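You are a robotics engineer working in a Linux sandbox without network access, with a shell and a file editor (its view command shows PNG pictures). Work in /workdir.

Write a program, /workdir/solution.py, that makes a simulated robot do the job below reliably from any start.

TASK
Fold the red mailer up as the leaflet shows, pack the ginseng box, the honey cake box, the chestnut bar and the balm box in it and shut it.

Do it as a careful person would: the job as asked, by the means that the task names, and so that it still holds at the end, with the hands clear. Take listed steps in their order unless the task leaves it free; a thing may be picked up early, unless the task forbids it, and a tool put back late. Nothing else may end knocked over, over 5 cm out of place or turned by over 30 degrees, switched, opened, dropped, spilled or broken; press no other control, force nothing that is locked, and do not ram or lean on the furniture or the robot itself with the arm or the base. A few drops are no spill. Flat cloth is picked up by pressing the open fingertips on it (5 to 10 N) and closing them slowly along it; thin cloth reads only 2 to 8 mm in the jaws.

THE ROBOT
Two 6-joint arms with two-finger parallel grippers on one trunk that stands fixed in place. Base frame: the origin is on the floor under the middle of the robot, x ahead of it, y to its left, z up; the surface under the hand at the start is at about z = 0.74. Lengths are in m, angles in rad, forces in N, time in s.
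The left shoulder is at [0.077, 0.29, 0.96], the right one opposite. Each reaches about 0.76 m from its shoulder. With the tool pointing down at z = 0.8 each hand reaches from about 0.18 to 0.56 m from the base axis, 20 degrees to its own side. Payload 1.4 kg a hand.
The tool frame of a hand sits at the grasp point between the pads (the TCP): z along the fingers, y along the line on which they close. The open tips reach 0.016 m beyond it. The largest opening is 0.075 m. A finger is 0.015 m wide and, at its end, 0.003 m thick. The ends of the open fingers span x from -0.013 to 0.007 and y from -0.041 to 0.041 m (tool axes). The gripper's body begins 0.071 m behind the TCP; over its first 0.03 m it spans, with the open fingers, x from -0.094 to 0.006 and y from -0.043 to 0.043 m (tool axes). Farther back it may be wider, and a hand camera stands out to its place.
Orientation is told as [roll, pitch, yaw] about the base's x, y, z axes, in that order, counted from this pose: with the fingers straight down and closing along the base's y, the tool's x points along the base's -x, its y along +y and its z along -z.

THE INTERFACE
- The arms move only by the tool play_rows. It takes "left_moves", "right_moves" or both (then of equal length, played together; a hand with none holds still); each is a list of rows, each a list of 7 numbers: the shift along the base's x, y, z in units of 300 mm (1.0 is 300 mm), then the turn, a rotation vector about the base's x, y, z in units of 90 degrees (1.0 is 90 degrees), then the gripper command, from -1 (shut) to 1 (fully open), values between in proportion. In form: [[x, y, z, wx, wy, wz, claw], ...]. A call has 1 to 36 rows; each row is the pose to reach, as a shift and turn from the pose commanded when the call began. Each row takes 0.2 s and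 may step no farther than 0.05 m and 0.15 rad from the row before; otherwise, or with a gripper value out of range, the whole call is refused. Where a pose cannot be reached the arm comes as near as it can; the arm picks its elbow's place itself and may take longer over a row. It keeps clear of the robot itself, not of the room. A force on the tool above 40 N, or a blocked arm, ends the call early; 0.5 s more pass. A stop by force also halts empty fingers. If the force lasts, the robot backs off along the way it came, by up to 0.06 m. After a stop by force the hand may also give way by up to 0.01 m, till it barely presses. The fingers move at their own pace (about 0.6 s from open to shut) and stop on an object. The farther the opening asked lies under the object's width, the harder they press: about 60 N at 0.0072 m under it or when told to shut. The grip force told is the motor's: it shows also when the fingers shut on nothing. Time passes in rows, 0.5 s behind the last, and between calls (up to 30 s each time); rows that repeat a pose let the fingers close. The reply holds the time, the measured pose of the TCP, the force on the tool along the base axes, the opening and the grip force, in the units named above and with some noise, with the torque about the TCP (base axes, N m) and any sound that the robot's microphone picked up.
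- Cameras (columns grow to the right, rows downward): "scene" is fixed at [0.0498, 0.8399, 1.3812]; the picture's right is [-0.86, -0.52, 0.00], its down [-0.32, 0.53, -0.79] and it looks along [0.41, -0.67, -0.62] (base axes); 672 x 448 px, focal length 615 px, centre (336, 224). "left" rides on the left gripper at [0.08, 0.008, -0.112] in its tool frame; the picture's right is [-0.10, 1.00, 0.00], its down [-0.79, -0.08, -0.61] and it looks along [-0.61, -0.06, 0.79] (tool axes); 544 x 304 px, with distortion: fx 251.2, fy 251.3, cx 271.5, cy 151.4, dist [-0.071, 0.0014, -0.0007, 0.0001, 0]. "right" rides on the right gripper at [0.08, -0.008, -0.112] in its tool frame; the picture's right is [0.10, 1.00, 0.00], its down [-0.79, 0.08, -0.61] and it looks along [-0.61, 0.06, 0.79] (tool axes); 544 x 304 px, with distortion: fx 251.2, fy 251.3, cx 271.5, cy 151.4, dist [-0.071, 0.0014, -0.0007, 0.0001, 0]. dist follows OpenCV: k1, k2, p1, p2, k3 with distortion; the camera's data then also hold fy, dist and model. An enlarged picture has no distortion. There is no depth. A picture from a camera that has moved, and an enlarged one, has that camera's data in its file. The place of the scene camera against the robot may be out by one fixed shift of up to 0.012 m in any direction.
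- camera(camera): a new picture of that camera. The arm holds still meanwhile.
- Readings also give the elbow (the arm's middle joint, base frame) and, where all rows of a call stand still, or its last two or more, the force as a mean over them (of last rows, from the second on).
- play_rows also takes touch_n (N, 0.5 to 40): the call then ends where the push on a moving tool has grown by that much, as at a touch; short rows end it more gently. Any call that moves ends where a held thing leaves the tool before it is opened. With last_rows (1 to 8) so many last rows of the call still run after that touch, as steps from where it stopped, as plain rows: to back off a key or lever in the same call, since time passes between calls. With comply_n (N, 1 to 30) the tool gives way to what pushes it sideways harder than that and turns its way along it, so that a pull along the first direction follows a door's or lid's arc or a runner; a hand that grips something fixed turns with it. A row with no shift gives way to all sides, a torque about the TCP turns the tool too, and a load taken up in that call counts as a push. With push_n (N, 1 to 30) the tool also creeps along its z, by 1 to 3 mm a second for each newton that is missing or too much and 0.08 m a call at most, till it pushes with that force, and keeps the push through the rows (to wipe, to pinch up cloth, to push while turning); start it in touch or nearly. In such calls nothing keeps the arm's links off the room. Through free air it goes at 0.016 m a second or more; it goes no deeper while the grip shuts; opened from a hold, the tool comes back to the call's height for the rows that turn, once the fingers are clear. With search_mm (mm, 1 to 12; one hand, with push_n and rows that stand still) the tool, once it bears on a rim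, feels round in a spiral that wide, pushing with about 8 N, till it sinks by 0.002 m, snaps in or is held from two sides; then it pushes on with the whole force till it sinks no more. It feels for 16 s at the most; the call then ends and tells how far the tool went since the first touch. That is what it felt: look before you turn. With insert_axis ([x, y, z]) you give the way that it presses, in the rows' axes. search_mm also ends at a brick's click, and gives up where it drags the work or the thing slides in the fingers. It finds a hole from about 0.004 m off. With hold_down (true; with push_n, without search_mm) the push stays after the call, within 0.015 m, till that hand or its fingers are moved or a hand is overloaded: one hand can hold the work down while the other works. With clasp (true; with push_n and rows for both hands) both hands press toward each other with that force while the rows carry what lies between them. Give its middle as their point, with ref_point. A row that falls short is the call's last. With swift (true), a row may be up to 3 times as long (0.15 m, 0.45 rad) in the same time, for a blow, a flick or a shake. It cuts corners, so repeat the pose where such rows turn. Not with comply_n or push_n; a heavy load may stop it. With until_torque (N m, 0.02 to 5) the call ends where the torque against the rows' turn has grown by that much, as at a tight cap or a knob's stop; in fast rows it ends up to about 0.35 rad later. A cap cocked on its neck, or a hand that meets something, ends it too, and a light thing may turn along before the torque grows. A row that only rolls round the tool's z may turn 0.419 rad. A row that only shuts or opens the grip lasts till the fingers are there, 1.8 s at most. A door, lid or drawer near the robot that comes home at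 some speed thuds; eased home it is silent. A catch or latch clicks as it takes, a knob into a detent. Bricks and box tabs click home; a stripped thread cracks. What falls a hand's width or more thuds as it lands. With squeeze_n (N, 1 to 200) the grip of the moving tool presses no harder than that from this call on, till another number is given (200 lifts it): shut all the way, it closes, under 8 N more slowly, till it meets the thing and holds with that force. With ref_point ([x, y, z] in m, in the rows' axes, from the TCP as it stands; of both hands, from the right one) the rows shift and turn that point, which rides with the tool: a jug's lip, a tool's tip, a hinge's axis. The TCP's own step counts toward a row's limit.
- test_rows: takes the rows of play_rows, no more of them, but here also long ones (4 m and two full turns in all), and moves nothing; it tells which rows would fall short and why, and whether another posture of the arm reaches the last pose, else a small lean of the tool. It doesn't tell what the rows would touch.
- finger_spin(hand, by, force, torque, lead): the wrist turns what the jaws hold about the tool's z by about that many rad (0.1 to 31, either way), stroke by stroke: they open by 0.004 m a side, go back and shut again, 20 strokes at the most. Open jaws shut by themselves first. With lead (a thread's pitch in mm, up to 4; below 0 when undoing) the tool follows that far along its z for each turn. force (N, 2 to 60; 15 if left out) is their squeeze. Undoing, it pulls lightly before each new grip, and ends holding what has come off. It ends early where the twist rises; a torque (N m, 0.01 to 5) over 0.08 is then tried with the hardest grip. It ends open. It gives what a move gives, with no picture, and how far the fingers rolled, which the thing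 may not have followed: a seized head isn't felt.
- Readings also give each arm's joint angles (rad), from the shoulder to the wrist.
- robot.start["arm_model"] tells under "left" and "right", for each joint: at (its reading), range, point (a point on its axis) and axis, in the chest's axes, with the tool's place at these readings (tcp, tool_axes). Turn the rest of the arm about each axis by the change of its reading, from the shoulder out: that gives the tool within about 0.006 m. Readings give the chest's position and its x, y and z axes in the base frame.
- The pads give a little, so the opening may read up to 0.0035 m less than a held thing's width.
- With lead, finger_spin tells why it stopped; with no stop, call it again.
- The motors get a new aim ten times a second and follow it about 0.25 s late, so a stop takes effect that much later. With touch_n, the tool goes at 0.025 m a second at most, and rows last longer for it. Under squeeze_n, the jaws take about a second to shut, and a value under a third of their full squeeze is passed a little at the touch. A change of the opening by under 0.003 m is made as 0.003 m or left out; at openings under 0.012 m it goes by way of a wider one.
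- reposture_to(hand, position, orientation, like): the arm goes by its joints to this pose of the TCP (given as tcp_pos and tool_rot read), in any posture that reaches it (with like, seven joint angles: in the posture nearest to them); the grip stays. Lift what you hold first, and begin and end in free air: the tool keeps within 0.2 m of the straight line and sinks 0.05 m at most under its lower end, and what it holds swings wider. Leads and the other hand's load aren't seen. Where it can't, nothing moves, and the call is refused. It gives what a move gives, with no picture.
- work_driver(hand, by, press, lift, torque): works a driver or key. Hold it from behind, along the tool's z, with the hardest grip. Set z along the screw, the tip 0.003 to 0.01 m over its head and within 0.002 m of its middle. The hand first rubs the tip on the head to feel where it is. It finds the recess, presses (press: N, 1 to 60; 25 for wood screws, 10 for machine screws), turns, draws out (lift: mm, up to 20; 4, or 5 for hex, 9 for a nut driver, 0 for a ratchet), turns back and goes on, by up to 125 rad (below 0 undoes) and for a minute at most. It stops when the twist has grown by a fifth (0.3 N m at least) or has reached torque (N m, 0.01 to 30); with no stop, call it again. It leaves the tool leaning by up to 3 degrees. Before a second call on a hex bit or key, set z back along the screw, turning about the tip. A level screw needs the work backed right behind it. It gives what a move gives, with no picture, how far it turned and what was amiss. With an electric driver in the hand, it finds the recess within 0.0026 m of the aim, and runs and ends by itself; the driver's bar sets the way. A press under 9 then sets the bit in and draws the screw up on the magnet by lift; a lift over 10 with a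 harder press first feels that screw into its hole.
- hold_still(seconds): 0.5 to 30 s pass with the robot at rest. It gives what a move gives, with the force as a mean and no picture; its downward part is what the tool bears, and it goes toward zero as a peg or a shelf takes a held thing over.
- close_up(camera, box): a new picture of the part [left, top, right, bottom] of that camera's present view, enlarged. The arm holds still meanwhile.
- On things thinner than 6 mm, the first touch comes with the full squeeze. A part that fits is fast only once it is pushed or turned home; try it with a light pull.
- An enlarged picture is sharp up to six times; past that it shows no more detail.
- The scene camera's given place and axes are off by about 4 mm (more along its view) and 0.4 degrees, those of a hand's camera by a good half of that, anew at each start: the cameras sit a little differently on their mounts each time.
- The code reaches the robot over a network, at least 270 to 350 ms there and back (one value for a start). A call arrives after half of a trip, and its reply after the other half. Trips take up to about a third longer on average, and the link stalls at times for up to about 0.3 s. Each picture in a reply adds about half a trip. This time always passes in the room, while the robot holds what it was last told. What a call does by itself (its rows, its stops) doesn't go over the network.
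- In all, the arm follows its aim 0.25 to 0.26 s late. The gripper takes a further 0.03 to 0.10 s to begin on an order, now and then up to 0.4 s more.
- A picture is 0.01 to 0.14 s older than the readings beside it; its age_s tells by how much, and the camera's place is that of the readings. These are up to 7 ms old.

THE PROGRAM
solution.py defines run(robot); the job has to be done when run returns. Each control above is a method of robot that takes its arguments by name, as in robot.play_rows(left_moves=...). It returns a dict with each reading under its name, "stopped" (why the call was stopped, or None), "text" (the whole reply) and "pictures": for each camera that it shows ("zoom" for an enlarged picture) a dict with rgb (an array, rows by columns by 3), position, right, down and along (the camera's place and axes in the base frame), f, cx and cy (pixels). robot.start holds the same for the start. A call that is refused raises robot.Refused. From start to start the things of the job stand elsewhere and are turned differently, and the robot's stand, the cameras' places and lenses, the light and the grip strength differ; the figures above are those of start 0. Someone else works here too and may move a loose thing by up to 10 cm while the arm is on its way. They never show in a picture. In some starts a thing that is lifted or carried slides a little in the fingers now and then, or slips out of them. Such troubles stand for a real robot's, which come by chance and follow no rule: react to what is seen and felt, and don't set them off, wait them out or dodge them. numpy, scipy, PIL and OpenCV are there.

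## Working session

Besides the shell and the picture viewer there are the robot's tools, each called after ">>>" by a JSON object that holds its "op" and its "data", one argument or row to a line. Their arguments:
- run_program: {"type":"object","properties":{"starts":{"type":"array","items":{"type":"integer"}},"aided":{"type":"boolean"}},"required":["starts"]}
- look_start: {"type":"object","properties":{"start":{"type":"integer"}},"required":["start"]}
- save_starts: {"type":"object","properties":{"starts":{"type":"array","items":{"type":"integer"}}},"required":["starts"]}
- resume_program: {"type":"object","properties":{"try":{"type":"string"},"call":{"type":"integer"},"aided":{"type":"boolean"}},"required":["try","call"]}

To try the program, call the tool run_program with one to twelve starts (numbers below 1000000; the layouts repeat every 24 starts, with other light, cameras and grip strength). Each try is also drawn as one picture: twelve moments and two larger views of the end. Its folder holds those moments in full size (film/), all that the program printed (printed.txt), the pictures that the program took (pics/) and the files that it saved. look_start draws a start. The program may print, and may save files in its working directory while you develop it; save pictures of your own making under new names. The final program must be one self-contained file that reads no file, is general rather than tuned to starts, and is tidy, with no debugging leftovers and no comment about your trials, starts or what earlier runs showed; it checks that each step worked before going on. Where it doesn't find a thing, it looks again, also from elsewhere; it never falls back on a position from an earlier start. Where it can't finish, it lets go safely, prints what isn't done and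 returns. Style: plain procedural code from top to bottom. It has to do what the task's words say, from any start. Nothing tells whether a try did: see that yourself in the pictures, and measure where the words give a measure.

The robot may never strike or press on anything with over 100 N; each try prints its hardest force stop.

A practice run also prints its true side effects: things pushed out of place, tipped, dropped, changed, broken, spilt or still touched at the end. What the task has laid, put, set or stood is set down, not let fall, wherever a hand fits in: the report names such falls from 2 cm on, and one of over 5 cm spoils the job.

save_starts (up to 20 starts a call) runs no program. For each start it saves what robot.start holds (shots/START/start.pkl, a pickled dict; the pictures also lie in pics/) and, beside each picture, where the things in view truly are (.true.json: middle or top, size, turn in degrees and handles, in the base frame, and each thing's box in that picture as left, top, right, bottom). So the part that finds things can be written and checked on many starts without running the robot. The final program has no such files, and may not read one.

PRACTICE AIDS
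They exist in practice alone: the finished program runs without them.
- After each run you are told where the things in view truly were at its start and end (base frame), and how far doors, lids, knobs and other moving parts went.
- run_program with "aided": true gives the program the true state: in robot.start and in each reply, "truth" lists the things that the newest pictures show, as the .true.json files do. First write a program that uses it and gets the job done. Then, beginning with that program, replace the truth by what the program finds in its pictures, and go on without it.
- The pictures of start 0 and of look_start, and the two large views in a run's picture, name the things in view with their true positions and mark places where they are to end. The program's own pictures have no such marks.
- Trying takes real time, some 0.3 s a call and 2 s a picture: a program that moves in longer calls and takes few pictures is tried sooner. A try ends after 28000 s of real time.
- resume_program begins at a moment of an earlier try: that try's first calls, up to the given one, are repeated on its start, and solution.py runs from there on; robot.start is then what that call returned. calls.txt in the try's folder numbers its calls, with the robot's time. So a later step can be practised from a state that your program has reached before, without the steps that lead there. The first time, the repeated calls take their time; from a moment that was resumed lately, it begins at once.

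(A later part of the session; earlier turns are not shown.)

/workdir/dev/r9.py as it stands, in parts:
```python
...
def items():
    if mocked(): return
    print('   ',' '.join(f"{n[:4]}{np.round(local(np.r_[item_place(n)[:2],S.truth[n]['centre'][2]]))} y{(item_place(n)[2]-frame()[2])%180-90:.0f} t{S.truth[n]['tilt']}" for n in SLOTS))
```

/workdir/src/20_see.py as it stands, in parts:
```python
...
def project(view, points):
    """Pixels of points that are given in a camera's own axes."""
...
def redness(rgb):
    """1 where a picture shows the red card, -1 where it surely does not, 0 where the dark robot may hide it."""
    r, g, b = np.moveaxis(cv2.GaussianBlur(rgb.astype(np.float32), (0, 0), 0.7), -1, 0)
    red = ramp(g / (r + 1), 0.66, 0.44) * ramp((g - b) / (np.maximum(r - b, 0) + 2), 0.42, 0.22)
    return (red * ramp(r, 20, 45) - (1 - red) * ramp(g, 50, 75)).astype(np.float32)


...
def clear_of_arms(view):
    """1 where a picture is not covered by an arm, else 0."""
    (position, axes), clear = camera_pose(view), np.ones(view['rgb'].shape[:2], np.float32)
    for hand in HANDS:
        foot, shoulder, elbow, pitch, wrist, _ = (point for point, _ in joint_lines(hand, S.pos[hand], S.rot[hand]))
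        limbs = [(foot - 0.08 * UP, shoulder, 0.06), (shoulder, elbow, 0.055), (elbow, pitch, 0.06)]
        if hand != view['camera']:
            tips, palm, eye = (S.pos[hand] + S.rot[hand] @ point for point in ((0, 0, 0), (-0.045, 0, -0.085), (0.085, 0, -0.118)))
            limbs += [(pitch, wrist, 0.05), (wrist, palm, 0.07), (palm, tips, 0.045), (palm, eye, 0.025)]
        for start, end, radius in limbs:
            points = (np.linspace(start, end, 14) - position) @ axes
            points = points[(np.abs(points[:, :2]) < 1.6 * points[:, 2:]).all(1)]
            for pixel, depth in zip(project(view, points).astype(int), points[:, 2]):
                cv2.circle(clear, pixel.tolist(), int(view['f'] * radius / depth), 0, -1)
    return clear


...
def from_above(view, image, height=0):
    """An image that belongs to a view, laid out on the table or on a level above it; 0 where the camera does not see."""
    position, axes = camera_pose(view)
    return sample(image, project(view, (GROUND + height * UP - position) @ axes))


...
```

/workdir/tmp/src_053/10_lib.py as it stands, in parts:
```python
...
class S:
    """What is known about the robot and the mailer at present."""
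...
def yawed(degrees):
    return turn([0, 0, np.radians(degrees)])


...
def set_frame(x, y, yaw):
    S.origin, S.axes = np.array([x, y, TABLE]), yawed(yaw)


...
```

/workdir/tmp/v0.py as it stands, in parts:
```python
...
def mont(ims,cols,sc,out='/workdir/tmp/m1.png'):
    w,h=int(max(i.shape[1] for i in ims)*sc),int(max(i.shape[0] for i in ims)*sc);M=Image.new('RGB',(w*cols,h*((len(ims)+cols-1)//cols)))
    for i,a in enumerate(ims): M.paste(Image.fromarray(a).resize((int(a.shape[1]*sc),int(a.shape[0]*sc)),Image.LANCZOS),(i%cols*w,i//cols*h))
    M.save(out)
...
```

```bash
cd /workdir; cat dev/mock.py dev/r7.py dev/r8.py dev/r9.py dev/r10.py dev/which.py tmp/v0.py
```

```text
"""dry run: python3 dev/mock.py x y yaw  -> reach margins / arm gaps of solution.py per dbg tag"""
import sys,os,numpy as np
os.chdir('/workdir/tmp')
G={};exec(open('/workdir/solution.py').read(),G);K={'np':np};exec(open('/workdir/dev/kin.py').read(),K);exec(open('/workdir/dev/coll.py').read(),K)
from scipy.spatial.transform import Rotation as Rot
DOWN=np.diag([-1.,1,-1])
class Mock:
    mock=1
    class Refused(Exception): pass
    def __init__(s,x,y,yaw):
        s.p={'left':np.array([.31,.2,.97]),'right':np.array([.34,-.2,.95])};s.R={h:DOWN for h in s.p};s.o={h:.075 for h in s.p};s.t=0;s.m=(x,y,yaw);s.w={};s.start=s.rep()
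    def rep(s,stop=None):
        r={'t':round(s.t),'stopped':stop,'text':'','truth':[dict(name='red mailer',centre=[*s.m[:2],.741],yaw=s.m[2],tilt=0)]}
        for h in s.p: r.update({h+'_tcp_pos':s.p[h],h+'_tool_rot':Rot.from_matrix(s.R[h]@DOWN.T).as_euler('xyz'),h+'_ft_force':np.zeros(3),h+'_opening':s.o[h],h+'_torque':np.zeros(3)})
        return r
    def rec(s,k,v,info=''):
        if k not in s.w or v<s.w[k][0]: s.w[k]=(v,info)
    def check(s):
        C={}
        for h in s.p:
            q,_,sp=K['ik'](h,s.p[h],s.R[h]);L=K['LIM'];m=np.minimum(q-L[:,0],L[:,1]-q)
            s.rec(h[0]+'J',np.degrees(m.min()),f'j{m.argmin()+1}');s.rec(h[0]+'reach',sp*1e3);C[h]=K['caps'](h,s.p[h],s.R[h])
            for i,r in ((2,.066),(3,.044),(4,.04),(5,.018)):
                for P in C[h][i]: s.rec('slab',(np.hypot(max(P[0]-.161,0),max(P[2]-.876,0))-r)*1e3,h[0]+str(i))
        r=[.06,.075,.072,.046,.04,.018,.012]
        for i in range(7):
            for j in range(7): s.rec('arms',(K["segd"](*C["left"][i],*C["right"][j])-r[i]-r[j]+(.03 if max(i,j)<2 else -.022 if 5 in(i,j) else 0))*1e3,f'{i}{j}')
    def play_rows(s,touch_n=None,**k):
        b={h:(s.p[h],s.R[h]) for h in s.p};hs=[h for h in s.p if h+'_moves' in k];s.t+=.85
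        for i in range(len(k[hs[0]+'_moves'])):
            s.t+=.2
            for h in hs:
                w=np.array(k[h+'_moves'][i]);s.p[h]=b[h][0]+w[:3]*.3;s.R[h]=Rot.from_rotvec(w[3:6]*np.pi/2).as_matrix()@b[h][1];s.o[h]=(w[6]+1)*.0375
            s.check()
            if touch_n and any((s.p[h]+.016*s.R[h][:,2])[2]<.743 for h in hs): return s.rep('changed by as much')
        return s.rep()
    def hold_still(s,seconds): s.t+=seconds;return s.rep()
def dbg(tag,*h):
    R=G['S'].robot;lim=dict(lJ=8,rJ=8,lreach=15,rreach=15,slab=15,arms=25)
    bad=' '.join(f'{k}={v:.0f}{"("+i+")" if i else ""}' for k,(v,i) in R.w.items() if v<lim[k] or 'all' in sys.argv)
    if bad: print(f'  {tag}: {bad}')
    R.w={}
G['dbg']=dbg;G['print']=lambda *a:None
poses=[(.40,-.04,-105),(.37,-.08,-105),(.42,0,-105)] if len(sys.argv)<4 else [tuple(map(float,sys.argv[1:4]))]
for m in poses:
    print(m);G['S'].origin=None;R=Mock(*m);G['run'](R);dbg('end');print('  time',round(R.t))
def run(robot):
    start(robot);true_frame();survey();dbg('survey')
    prise_up_front();raise_front()
    if not mocked() and now('front wall')<45: return
    raise_back();dbg('walls')
    locate('front','back')
    shift_box('left',.376,-.01,-88);dbg('shifted')
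    tuck_ears('left');tuck_ears('right');dbg('ears')
    if not mocked() and min(now(h+e) for h in HANDS for e in (' back ear',' front ear'))<70: return
    raise_side('right');leave_side('right');raise_side('left')
    try:
        go('left', raised('left', 60), raised('left', 30, 120), raised('left', 25, 160), raised('left', 50, 170), step=30)
        right_back_wall('left');take_up_side('left')
        if not roll_side('left'): return
        go('right',at((225,0,130),leaning('right',50,12,0),0));pinch_front('left');touch_down('left', 4, depth=20);push('left', (0, 0, -14))
        right_back_wall('right');take_up_side('right');roll_side('right');snap('right',(0,0,40),.4);dbg('right')
    except Failed: dbg('FAILED',*HANDS);locate()
def run(robot):
    start(robot);true_frame();survey();dbg('survey')
    prise_up_front();raise_front()
    if not mocked() and now('front wall')<45: return
    raise_back();dbg('walls')
    locate('front','back')
    shift_box('left',.376,-.01,-88);dbg('shifted')
    tuck_ears('left');tuck_ears('right');dbg('ears')
    if not mocked() and min(now(h+e) for h in HANDS for e in (' back ear',' front ear'))<70: return
    raise_side('right');leave_side('right');raise_side('left')
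    try:
        go('left', raised('left', 60), raised('left', 30, 120), raised('left', 25, 160), raised('left', 50, 170), step=30)
        right_back_wall('left');take_up_side('left')
        if not roll_side('left'): return
        go('right',at((225,0,130),leaning('right',50,12,0),0));pinch_front('left');touch_down('left', 4, depth=20);push('left', (0, 0, -14))
        right_back_wall('right');take_up_side('right');roll_side('right')
    except Failed: return


    move(**{hand: [by((0,-20,60),hand),park(hand)] for hand in HANDS});locate('back','lid');items()
    for name in SLOTS:
        pack(name)
        if name in ('ginseng box','chestnut bar'):
            h=SLOTS[name][0]
            if not mocked(): picture(h)
            go(h,by((0,-30,30),h),park(h))
    locate('back','lid');snap('packed',(0,0,30),.35)
    hold_front('left');fold_wing('right');let_go_front('left');go('left',at((-205,20,132),leaning('left',60,13,12),0))
    hold_front('right');fold_wing('left');bend_flap('left');let_go_front('right')
    go('right',at((210,-20,150),leaning('right',30,0,0),0));locate('lid','flap','left wing','right wing')
    shut_lid()
def item_place(name):
    if mocked(): return {'ginseng box':(.3,.245,127),'honey cake box':(.5,.316,163),'chestnut bar':(.397,-.38,-159),'balm box':(.519,-.28,-86)}[name]
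    t=S.truth[name];return to_cal(*t['centre'][:2],t['yaw'])
def items():
    if mocked(): return
    print('   ',' '.join(f"{n[:4]}{np.round(local(np.r_[item_place(n)[:2],S.truth[n]['centre'][2]]))} y{(item_place(n)[2]-frame()[2])%180-90:.0f} t{S.truth[n]['tilt']}" for n in SLOTS))
def run(robot):
    load_state(robot,'049',264)
    travel(**{hand: [by((0,-20,60),hand)] for hand in HANDS});S.folds.setdefault('lid',0);locate('back','lid')
    hold_front('left',(.387,-.01,-96));fold_wing('right');let_go_front('left');go('left',at((-205,20,132),leaning('left',60,13,12),0))
    hold_front('right');fold_wing('left');bend_flap('left');let_go_front('right')
    go('right',at((210,-20,150),leaning('right',30,0,0),0));locate('lid','flap','left wing','right wing')
    shut_lid()
def item_place(name):
    if mocked(): return {'ginseng box':(.3,.245,127),'honey cake box':(.5,.316,163),'chestnut bar':(.397,-.38,-159),'balm box':(.519,-.28,-86)}[name]
    t=S.truth[name];return to_cal(*t['centre'][:2],t['yaw'])
def items():
    if mocked(): return
    print('   ',' '.join(f"{n[:4]}{np.round(local(np.r_[item_place(n)[:2],S.truth[n]['centre'][2]]))} y{(item_place(n)[2]-frame()[2])%180-90:.0f} t{S.truth[n]['tilt']}" for n in SLOTS))
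def run(robot):
    start(robot);true_frame();t=frame();print('layout',which(),t);survey();dbg('survey')
    pickle.dump(dict(errors=S.errors,frame=frame(),T=S.T,Tc=S.Tc,truth=S.truth),open('cal.pkl','wb'))
    travel(**{h:[by((0,0,80),h),park(h)] for h in HANDS})
    for pair in (('ginseng box','chestnut bar'),('honey cake box','balm box')):
        W={}
        for h,n in zip(HANDS,pair):
            x,y,yaw=item_place(n);roll=(SIDE[h]*(yaw-180)+70)%180-70;pl=np.array([x,y,180+SIDE[h]*roll])
            out=np.array([x-.06,y+.3*SIDE[h],0]);far=np.linalg.norm(out);lean=np.interp(far,(.44,.6),(0,26))
            axes=turn(np.cross(out/far,UP)*np.radians(lean))@over(pl,0,0)[1]
            W[h]=[(np.array([x,y,TABLE+.018])-.135*axes[:,2]+.012*axes[:,0],axes,75)]
        travel(**W);dbg('look')
        for c in HANDS: picture(c)
def item_place(name):
    if mocked(): return {'ginseng box':(.3,.245,127),'honey cake box':(.62,.18,103),'chestnut bar':(.397,-.38,-159),'balm box':(.65,-.2,-88)}[name]
    t=S.truth[name];return to_cal(*t['centre'][:2],t['yaw'])
LAY={0: (0.444, -0.078, 23), 1: (0.386, -0.005, -101), 2: (0.298, -0.003, -77), 3: (0.404, 0.015, -120), 4: (0.437, 0.072, -101), 5: (0.389, 0.006, -77), 6: (0.454, -0.11, -108), 7: (0.368, 0.07, -109), 8: (0.316, 0.038, -99), 9: (0.415, -0.005, -101), 10: (0.379, -0.14, -61), 11: (0.357, 0.045, -99), 12: (0.324, -0.07, -90), 13: (0.409, -0.024, -96), 14: (0.371, -0.005, -87), 15: (0.431, -0.093, -108), 16: (0.4, -0.083, -106), 17: (0.433, 0.107, -122), 18: (0.317, -0.143, -85), 19: (0.399, 0.034, -106), 20: (0.408, 0.043, -106), 21: (0.476, -0.199, -114), 22: (0.392, -0.242, -74), 23: (0.379, -0.133, -90)}
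def which():
    m=S.truth['red mailer'];return min(LAY,key=lambda s:np.hypot(LAY[s][0]-m['centre'][0],LAY[s][1]-m['centre'][1])+abs(LAY[s][2]-m['yaw'])*0.003)
import glob,pickle,json
for f in sorted(glob.glob('/workdir/src/[12]*.py')): exec(open(f).read())
np.set_printoptions(precision=2,suppress=True,linewidth=200)
def proj(c,P):
    P=np.asarray(P,float);d=P-c['position'];x=d@c['right'];y=d@c['down'];z=d@c['along'];x=x/z;y=y/z
    if 'dist' in c:
        k1,k2,p1,p2,k3=c['dist'];r2=x*x+y*y;g=1+k1*r2+k2*r2*r2+k3*r2**3
        x,y=x*g+2*p1*x*y+p2*(r2+2*x*x),y*g+p1*(r2+2*y*y)+2*p2*x*y
    return np.stack([c['cx']+c['f']*x,c['cy']+c.get('fy',c['f'])*y],-1)
def K(run,pat): return [pickle.load(open(f,'rb')) for f in sorted(glob.glob(f'/workdir/runs/{run}/k*{pat}*.pkl'))]
def truth(i,cam='scene'): return {t['name']:t for t in json.load(open(f'/workdir/shots/{i}/pics/000_{cam}.true.json'))['things']}
from PIL import Image
import sys,time
def kview(k):
    note(k['r']);cam={'l':'left','r':'right'}.get(k['tag'][0],'scene') if 'cam' not in k else k['cam'];v=as_view(cam,k['pic']);v['tag']=k['tag'];return v
def draw(v,eye=None,folds={}):
    im=v['rgb'].copy()
    for n,(f,p,nn) in silhouette(v,eye or eye_of(camera_pose(v)),folds).items():
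        for q in p: cv2.circle(im,(int(round(q[0])),int(round(q[1]))),1,(0,255,255),-1)
    return im
def mont(ims,cols,sc,out='/workdir/tmp/m1.png'):
    w,h=int(max(i.shape[1] for i in ims)*sc),int(max(i.shape[0] for i in ims)*sc);M=Image.new('RGB',(w*cols,h*((len(ims)+cols-1)//cols)))
    for i,a in enumerate(ims): M.paste(Image.fromarray(a).resize((int(a.shape[1]*sc),int(a.shape[0]*sc)),Image.LANCZOS),(i%cols*w,i//cols*h))
    M.save(out)
def reset(): S.errors={'left': np.zeros(18), 'right': np.zeros(18), 'scene': np.zeros(6)};S.doubt=None
```

```bash
cd /workdir && cat dev/geo.py dev/kin.py dev/coll.py; cat tmp/l.sh tmp/L.sh; ls runs/054_start24
```

```text
"""offline clearance checks: exec after src/*.py"""
import glob
for f in sorted(glob.glob('/workdir/src/1*.py')): exec(open(f).read())
exec(open('/workdir/dev/kin.py').read());exec(open('/workdir/dev/coll.py').read())
np.set_printoptions(precision=0,suppress=True,linewidth=200)
def _box(x,y,z,n=5):
    g=np.stack(np.meshgrid(np.linspace(*x,n),np.linspace(*y,n),np.linspace(*z,n)),-1).reshape(-1,3)
    return g
def hand_points(gap):
    "tool frame, mm, origin at the tips"
    P={}
    for k,sg in (('f+',1),('f-',-1)):
        q=[]
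        for d in (0,8,16,24,32,40,48,56,64,72,80,87):
            lo=np.interp(d,(0,46,68,87),(-5.5,-48,-94,-94));th=np.interp(d,(0,27,70,87),(3,6,20,20))
            for x in np.linspace(lo,6,6): q+=[(x,sg*gap/2,-d),(x,sg*min(gap/2+th,max(43,gap/2+3+d*.05)),-d)]
        q=np.array(q);P[k]=q[q[:,2]>-20];P['s'+k[1]]=q[q[:,2]<-20]
    P['body']=_box((-94,6),(-43,43),(-117,-87),8)
    a=np.linspace(0,6.28,16);P['wrist']=np.array([(-44+38*np.cos(t),38*np.sin(t),-z) for t in a for z in np.arange(120,225,12)])
    P['cam']=np.vstack([_box((73,97),(-20,20),(-146,-122),3),_box((0,75),(-12,12),(-140,-120),6)])
    return P
def poly_dist(Q,poly):
    poly=np.array(poly,float);a=poly;b=np.roll(poly,-1,0);e=b-a;d=Q[:,None,:2]-a[None]
    t=np.clip((d*e).sum(2)/(e*e).sum(1),0,1);edge=np.linalg.norm(d-t[...,None]*e,axis=2).min(1)
    cr=e[:,0]*d[...,1]-e[:,1]*d[...,0];inside=(cr>=0).all(1)|(cr<=0).all(1)
    return np.hypot(np.where(inside,0,edge),Q[:,2]-1.5)-1.5
def clear(wp,folds,skip=()):
    "min distance per (hand part, panel); wp = at(...) waypoint"
    p,R,gap=wp;out={};o=local(p+TIP*R[:,2]);Rl=S.axes.T@R;poses=panel_poses(folds)
    for part,Q in hand_points(gap or 0).items():
        Q=o+Q@Rl.T;out[part,'table']=Q[:,2].min()
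        for n,(A,t) in poses.items(): out[part,n]=poly_dist((Q-t)@A,PANELS[n][3]).min()
    return {k:v for k,v in out.items() if not any(k[1]==s or (k[0][0],k[1])==s or k==s for s in skip)}
def worst(c,n=2): return ' '.join(f"{k[0]}/{k[1]}={v:.0f}" for k,v in sorted(c.items(),key=lambda x:x[1])[:n])
def kin(h,wp):
    "joint margin deg, spare reach mm, slab mm"
    q,_,sp=ik(h,wp[0],wp[1]);m=np.minimum(q-LIM[:,0],LIM[:,1]-q);C=caps(h,wp[0],wp[1])
    slab=min((np.hypot(max(P[0]-.161,0),max(P[2]-.876,0))-r)*1e3 for i,r in ((2,.066),(3,.044),(4,.04),(5,.018)) for P in C[i])
    return np.degrees(m.min()),m.argmin()+1,sp*1e3,slab
def arms(l,r):
    A,B=caps('left',*l[:2]),caps('right',*r[:2]);rr=[.06,.075,.072,.046,.04,.018,.012]
    return min((segd(*A[i],*B[j])-rr[i]-rr[j]+(.03 if max(i,j)<2 else 0))*1e3 for i in range(7) for j in range(7))
def ks(h,wp): m,j,sp,sl=kin(h,wp);return f"J{j}:{m:.0f} reach{sp:.0f} slab{sl:.0f}"
def ori(lu,lv,roll):
    "lean (deg) of the hand toward +u, +v; roll: direction of straight edge, 0 = toward robot (-v), 90 = +u"
    return tool((-tan(lu),-tan(lv),-1),(sin(roll),-cos(roll),0))
def score(h,wp,F,skip,other=None,cap=25):
    m,j,sp,sl=kin(h,wp);c=min(min(v*(3 if k[0][0]=='s' and ('f',k[1]) in skip and v>0 else 1) for k,v in clear(wp,f,skip).items()) for f in (F if isinstance(F,list) else [F]))
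    a=99 if other is None else arms(wp,other) if h=='left' else arms(other,wp)
    return min(c,cap,m*1.5,sp,sl,a),c,m,sp,sl,a
def search(h,cases,lus,lvs,rolls,gap=0,n=4,finger=0):
    "cases: (point,folds,skip,other)"
    out=[]
    for lu in lus:
        for lv in lvs:
            for r in rolls:
                R=ori(lu,lv,r)
                if min(kin(h,at(c[0],R,gap,finger))[0] for c in cases)<5: continue
                s=np.array([score(h,at(p,R,gap,finger),F,sk,o) for p,F,sk,o in cases]).min(0);out.append((s[0]-.002*(abs(lu)+abs(lv)),lu,lv,r,s))
    for o in sorted(out,key=lambda x:-x[0])[:n]: print('  lu,lv,roll',o[1:4],'clear,J,reach,slab,arms',o[4][1:])
def path_search(h,cases,grid,lim=(16,16,46),gap=0,finger=0):
    G=np.array(grid);T=[]
    for p,F,sk,o in cases:
        T.append([score(h,at(p,ori(*g),gap,finger),F,sk,o)[0] if kin(h,at(p,ori(*g),gap,finger))[0]>5 else -99 for g in G])
    D=np.abs(G[:,None]-G[None]);ok=(D<=lim).all(2);cost=(D/lim).sum(2)*.3
    val=np.array(T[0],float);pen=np.zeros(len(G));back=[]
    for t in T[1:]:
        m=np.where(ok,np.minimum(val[None,:],np.array(t)[:,None])-pen[None,:]-cost,-999);j=m.argmax(1);back.append(j)
        val,pen=np.minimum(val[j],t),pen[j]+cost[np.arange(len(G)),j]
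    i=(val-pen).argmax();seq=[i]
    for j in back[::-1]: seq.append(j[seq[-1]])
    for c,i,t in zip(cases,seq[::-1],T): wp=at(c[0],ori(*G[i]),gap,finger);print(' ',np.round(c[0]),G[i],round(t[i]),worst(clear(wp,c[1][-1] if isinstance(c[1],list) else c[1],c[2])),ks(h,wp))
import functools
_HP={}
def fast(wp,poses,names,ear=None,lowtip=True):
    "min clearance of the hand to the named panels (+ shaft to table); and of the shaft to the pushed panel"
    p,R,gap=wp;g=round(gap or 0)
    if g not in _HP:
        P=hand_points(g);_HP[g]=np.vstack([P[k] for k in('f+','f-')]),np.vstack([v for k,v in P.items() if k[0]!='f'])
    o=local(p+TIP*R[:,2]);Rl=S.axes.T@R;F,B=[o+Q@Rl.T for Q in _HP[g]];A=np.vstack([F,B]);c=B[:,2].min()-3;e=99
    for ps in poses:
        for n in names:
            Q=((B if lowtip and n in('back','front') else A)-ps[n][1])@ps[n][0];Q=Q[np.abs(Q[:,2])<35]
            if len(Q): c=min(c,poly_dist(Q,PANELS[n][3]).min())
        if ear:
            Q=(B-ps[ear][1])@ps[ear][0];Q=Q[np.abs(Q[:,2])<35]
            if len(Q): e=min(e,poly_dist(Q,PANELS[ear][3]).min())
    return c,e
def anneal(f,x,sig,n=1500,seed=0):
    rng=np.random.default_rng(seed);x=np.array(x,float);best=f(x)
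    for i in range(n):
        y=x+rng.normal(size=x.shape)*sig*(rng.random(x.shape)<.3)*rng.choice([.25,.6,1.5]);v=f(y)
        if v>best: best,x=v,y
    return best,x
LIM=np.array([[-2.58,3.01],[-1.535,2.059],[0.035,3.054],[-1.535,1.535],[0.035,3.106],[-2.059,2.059]])
def ik(h,p,R):
    """joint angles, joint points, spare reach"""
    s=1. if h=='left' else -1.
    W=np.asarray(p)-0.1663*R[:,2]-0.0439*R[:,0]
    B=np.array([0.06,0.3*s,0.96]);d=W-B
    az=np.arctan2(d[1],d[0]);e=np.array([np.cos(az),np.sin(az),0]);n=np.array([-e[1],e[0],0])
    z=R[:,2];a5=np.arctan2(z@e,z[2])
    if a5<-np.pi/2+0.6: a5+=2*np.pi
    d5=np.sin(a5)*e+np.cos(a5)*np.array([0,0,1.])
    side=np.arcsin(np.clip(z@n,-1,1))
    P5=W-0.074*d5;r=(P5-B)@e-0.02;zz=P5[2]-B[2];L=np.hypot(r,zz)
    l1,l2=0.264,0.2522
    b=np.arccos(np.clip((L*L-l1*l1-l2*l2)/(2*l1*l2),-1,1))
    q2=np.arctan2(r,zz)-np.arctan2(l2*np.sin(b),l1+l2*np.cos(b))
    q4=b+0.2404;q5=a5-q2-q4
    a6=np.cross(d5,n);y0=np.cross(a6,z)
    roll=np.arctan2(-R[:,0]@y0,-R[:,0]@a6)
    q=np.array([-s*az,q2,q4,q5,np.pi/2+s*side,s*roll])
    E=B+e*(0.02+l1*np.sin(q2))+np.array([0,0,l1*np.cos(q2)])
    return q,(B+0.02*e,E,P5,W),l1+l2-L
def margin(h,p,R):
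    q,_,sp=ik(h,p,R)
    return min((q-LIM[:,0]).min(),(LIM[:,1]-q).min(),sp*10)
def segd(a,b,c,d):
    u,v,w=b-a,d-c,a-c;A,B,C,D,E=u@u,u@v,v@v,u@w,v@w
    s=np.clip((B*E-C*D)/max(A*C-B*B,1e-12),0,1);t=np.clip((B*s+E)/max(C,1e-12),0,1);s=np.clip((B*t-D)/max(A,1e-12),0,1)
    return np.linalg.norm(w+s*u-t*v)
def caps(h,p,R):
    q,(B,E,P5,W),_=ik(h,p,R);x,y,z=R.T
    return [(B,E),(E,P5),(P5,W),(W,W+0.05*z),(p-0.1*z-0.07*x,p-0.1*z-0.01*x),(p-0.118*z+0.04*x,p-0.118*z+0.08*x),(p-0.06*z-0.02*x,p+0.005*z)]
#!/bin/bash
# logs of the newest run (or given prefix)
cd /workdir; p=${1:-$(ls runs | tail -1 | cut -c1-3)}
for d in runs/${p}*; do echo "== $d"; cut -c1-260 $d/log.txt | grep -E "${2:-.}"; grep -A8 Traceback $d/printed.txt | tail -8; done
#!/bin/bash
/workdir/tmp/l.sh "$@" | sed -E 's/ (fw|bw|lbe|lfe|liw|low|lwt|rbe|rfe|riw|row|rwt|llw|rlw)=(8[7-9]|9[0-3])//g'
cal.pkl
calls.txt
film
film.png
log.txt
pics
printed.txt
rec.idx
rec.pkl
solution.py
v002_left.pkl
v003_right.pkl
v005_left.pkl
v006_right.pkl
v008_left.pkl
v009_right.pkl
v010_scene.pkl
v012_left.pkl
v013_right.pkl
v014_scene.pkl
v016_left.pkl
v017_right.pkl
v019_left.pkl
v020_right.pkl
v022_left.pkl
v023_right.pkl
v025_left.pkl
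v026_right.pkl
v028_left.pkl
v029_right.pkl
v031_left.pkl
v032_right.pkl
v035_left.pkl
v036_right.pkl
v038_left.pkl
v039_right.pkl
```

```bash
cd /workdir && cat > tmp/d0.py <<'E'
exec(open('/workdir/tmp/v0.py').read())
STARTS=[24,25,26,28,30,31,34,39,42,44,45,46]
SIZES = {'ginseng box': (105, 42, 18), 'honey cake box': (75, 50, 18), 'chestnut bar': (100, 34, 17), 'balm box': (85, 36, 18)}
def load(s,pat='v0*'):
    d=f'/workdir/runs/054_start{s}';c=pickle.load(open(d+'/cal.pkl','rb'));S.errors=c['errors'];set_frame(*c['frame']);V=[]
    for f in sorted(glob.glob(d+'/'+pat+'.pkl')):
        k=pickle.load(open(f,'rb'));v=k['view'];S.pos,S.rot=k['pos'],k['rot']
        v['clear'],red=clear_of_arms(v),redness(v['rgb']);v['red']=np.maximum(red,red*v['clear']);v['n']=int(k['tag']);v['gap']=k['gap'];V.append(v)
    def tc(x,y,yaw): return np.r_[c['Tc']+yawed(c['T'][2])[:2,:2]@((x,y)-c['Tc'])+c['T'][:2],yaw+c['T'][2]]
    T={n:tc(*t['centre'][:2],t.get('yaw',0)) for n,t in c['truth'].items() if 'centre' in t}
    return V,T
def top(m): return np.ascontiguousarray(m[::-1,::-1])
E
cat > tmp/d1.py <<'E'
exec(open('/workdir/tmp/d0.py').read())
V,T=load(int(sys.argv[1]))
mont([v['rgb'] for v in V if v['n']<=14 or v['n']>33],4,0.72)
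E
python3 tmp/d1.py 30
```

```text
(no output)
```

View /workdir/tmp/m1.png

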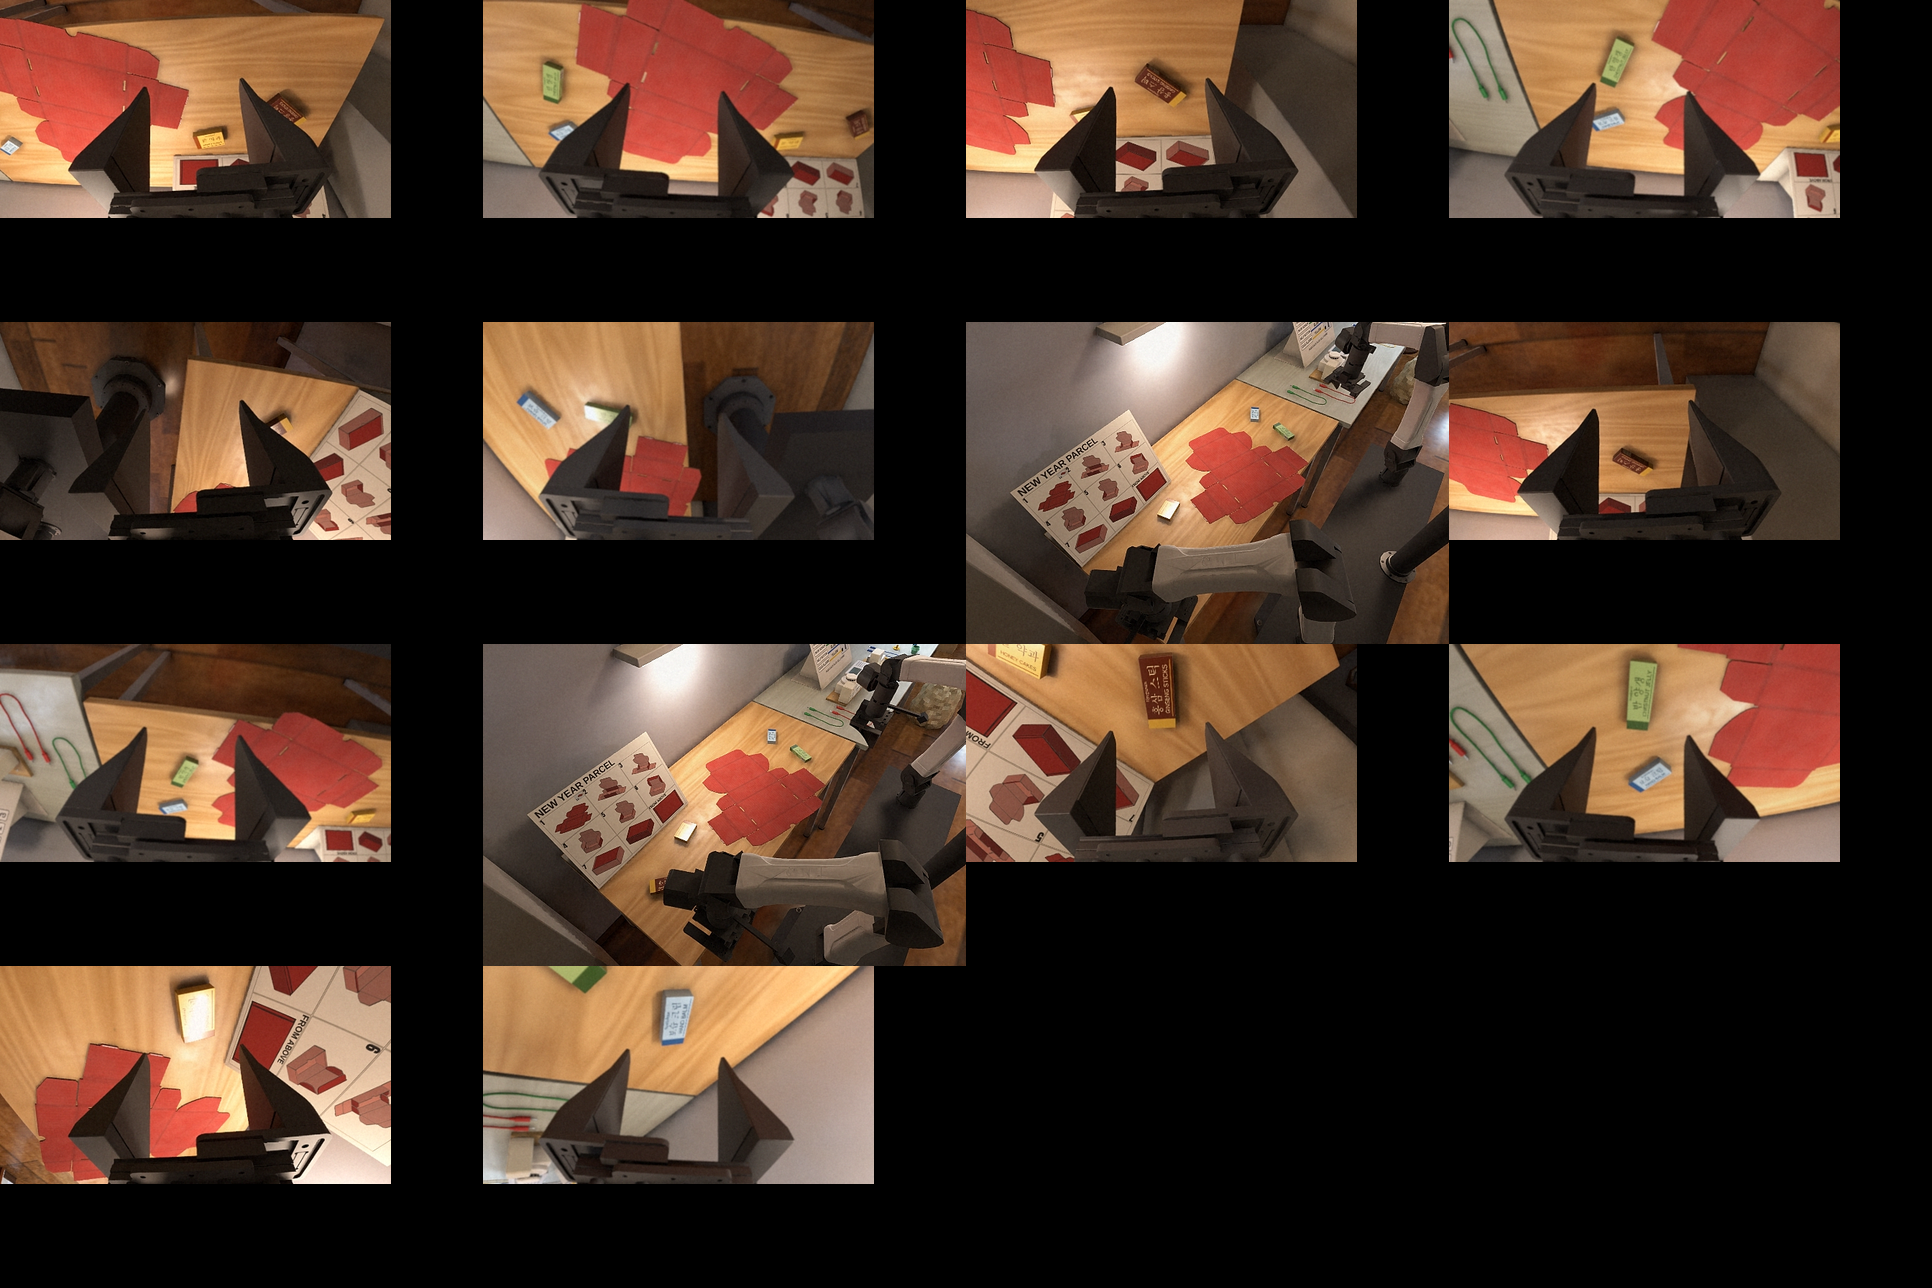

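```bash
cd /workdir && cat > tmp/d2.py <<'E'
exec(open('/workdir/tmp/d0.py').read())
def own(v,gap):
    m=np.ones(v['rgb'].shape[:2],np.float32);p,A=v['mount']
    for s in(-1,1):
        P=np.array([(x,s*(gap/2+y),z) for x,y,z in((8,-2,19),(-8,-2,19),(8,6,19),(8,-3,-60),(10,24,-48),(-50,-2,-28),(-50,14,-28),(-96,-2,-50),(-96,22,-50))])/1000
        cv2.fillConvexPoly(m,cv2.convexHull(project(v,(P-p)@A).astype(np.int32)),0)
    P=np.array([(x,y,z) for x in(10,-96) for y in(-58,58) for z in(-56,-80)])/1000
    cv2.fillConvexPoly(m,cv2.convexHull(project(v,(P-p)@A).astype(np.int32)),0)
    return m
V,T=load(30)
ims=[]
for v in V[:2]+V[-2:]:
    m=own(v,75);im=v['rgb'].copy();im[...,2][m==0]+=90;ims.append(im)
mont(ims,2,1)
E
python3 tmp/d2.py
```

```text
(no output)
```

View /workdir/tmp/m1.png

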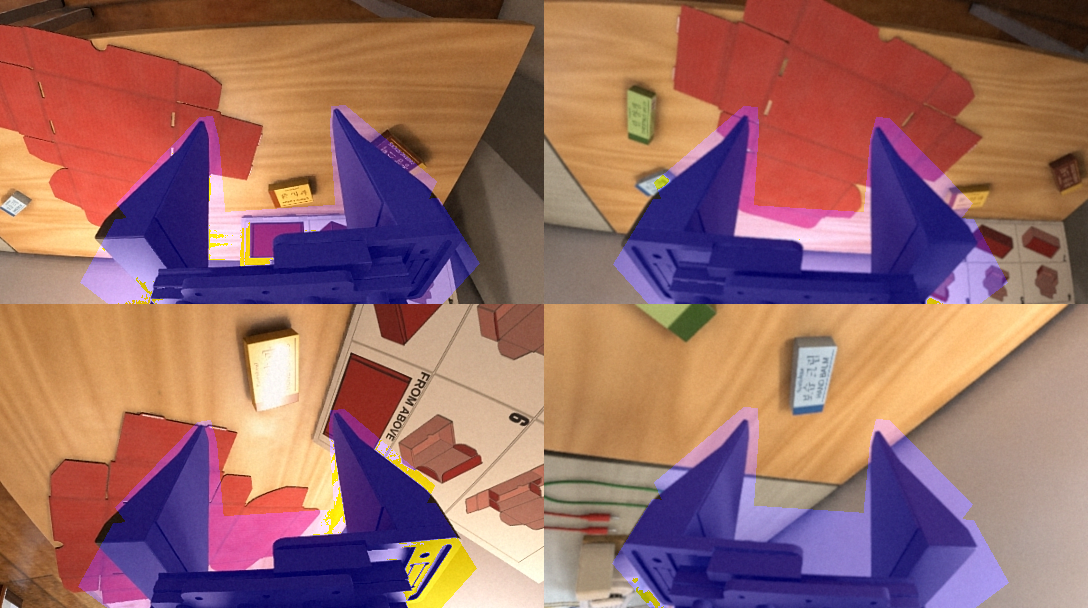

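```bash
cd /workdir && python3 - <<'E'
p='src/20_see.py';s=open(p).read()
old=s[s.index("        if hand != view['camera']:\n            tips, palm"):s.index("        for start, end, radius in limbs:")]
new='''        if hand == view['camera']:
            finger = np.array([(8, -2, 19), (8, 6, 19), (-8, -2, 19), (-50, -2, -28), (-96, -2, -50), (10, 26, -46), (10, -2, -80)]) + (0, S.gap[hand] / 2, 0)
            for part in finger, finger * (1, -1, 1), np.array([(x, y, z) for x in (10, -96) for y in (-50, 50) for z in (-68, -90)]):
                corners = project(view, (part / 1000 - view['mount'][0]) @ view['mount'][1])
                cv2.fillConvexPoly(clear, cv2.convexHull(corners.astype(np.int32)), 0)
        else:
            tips, palm, eye = (S.pos[hand] + S.rot[hand] @ point for point in ((0, 0, 0), (-0.045, 0, -0.085), (0.085, 0, -0.118)))
            limbs += [(pitch, wrist, 0.05), (wrist, palm, 0.07), (palm, tips, 0.045), (palm, eye, 0.025)]
'''
open(p,'w').write(s.replace(old,new))
E
sed -i "s/S.pos,S.rot=k\['pos'\],k\['rot'\]/S.pos,S.rot,S.gap=k['pos'],k['rot'],k['gap']/" tmp/d0.py
cat > tmp/d3.py <<'E'
exec(open('/workdir/tmp/d0.py').read())
import warnings;warnings.simplefilter('ignore')
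ims=[]
for s in STARTS:
    V,T=load(s);L=[]
    for v in V:
        if v['n']>33: continue
        ok=from_above(v,v['clear'],.012)>.99;c=from_above(v,v['rgb'].astype(np.float32),.012);c[~ok]=np.nan;L.append(c)
    m=np.nan_to_num(np.nanmedian(L,0)).astype(np.uint8);ims.append(top(m)[35:-10])
mont(ims,4,1.15)
E
python3 tmp/d3.py
```

```text
(no output)
```

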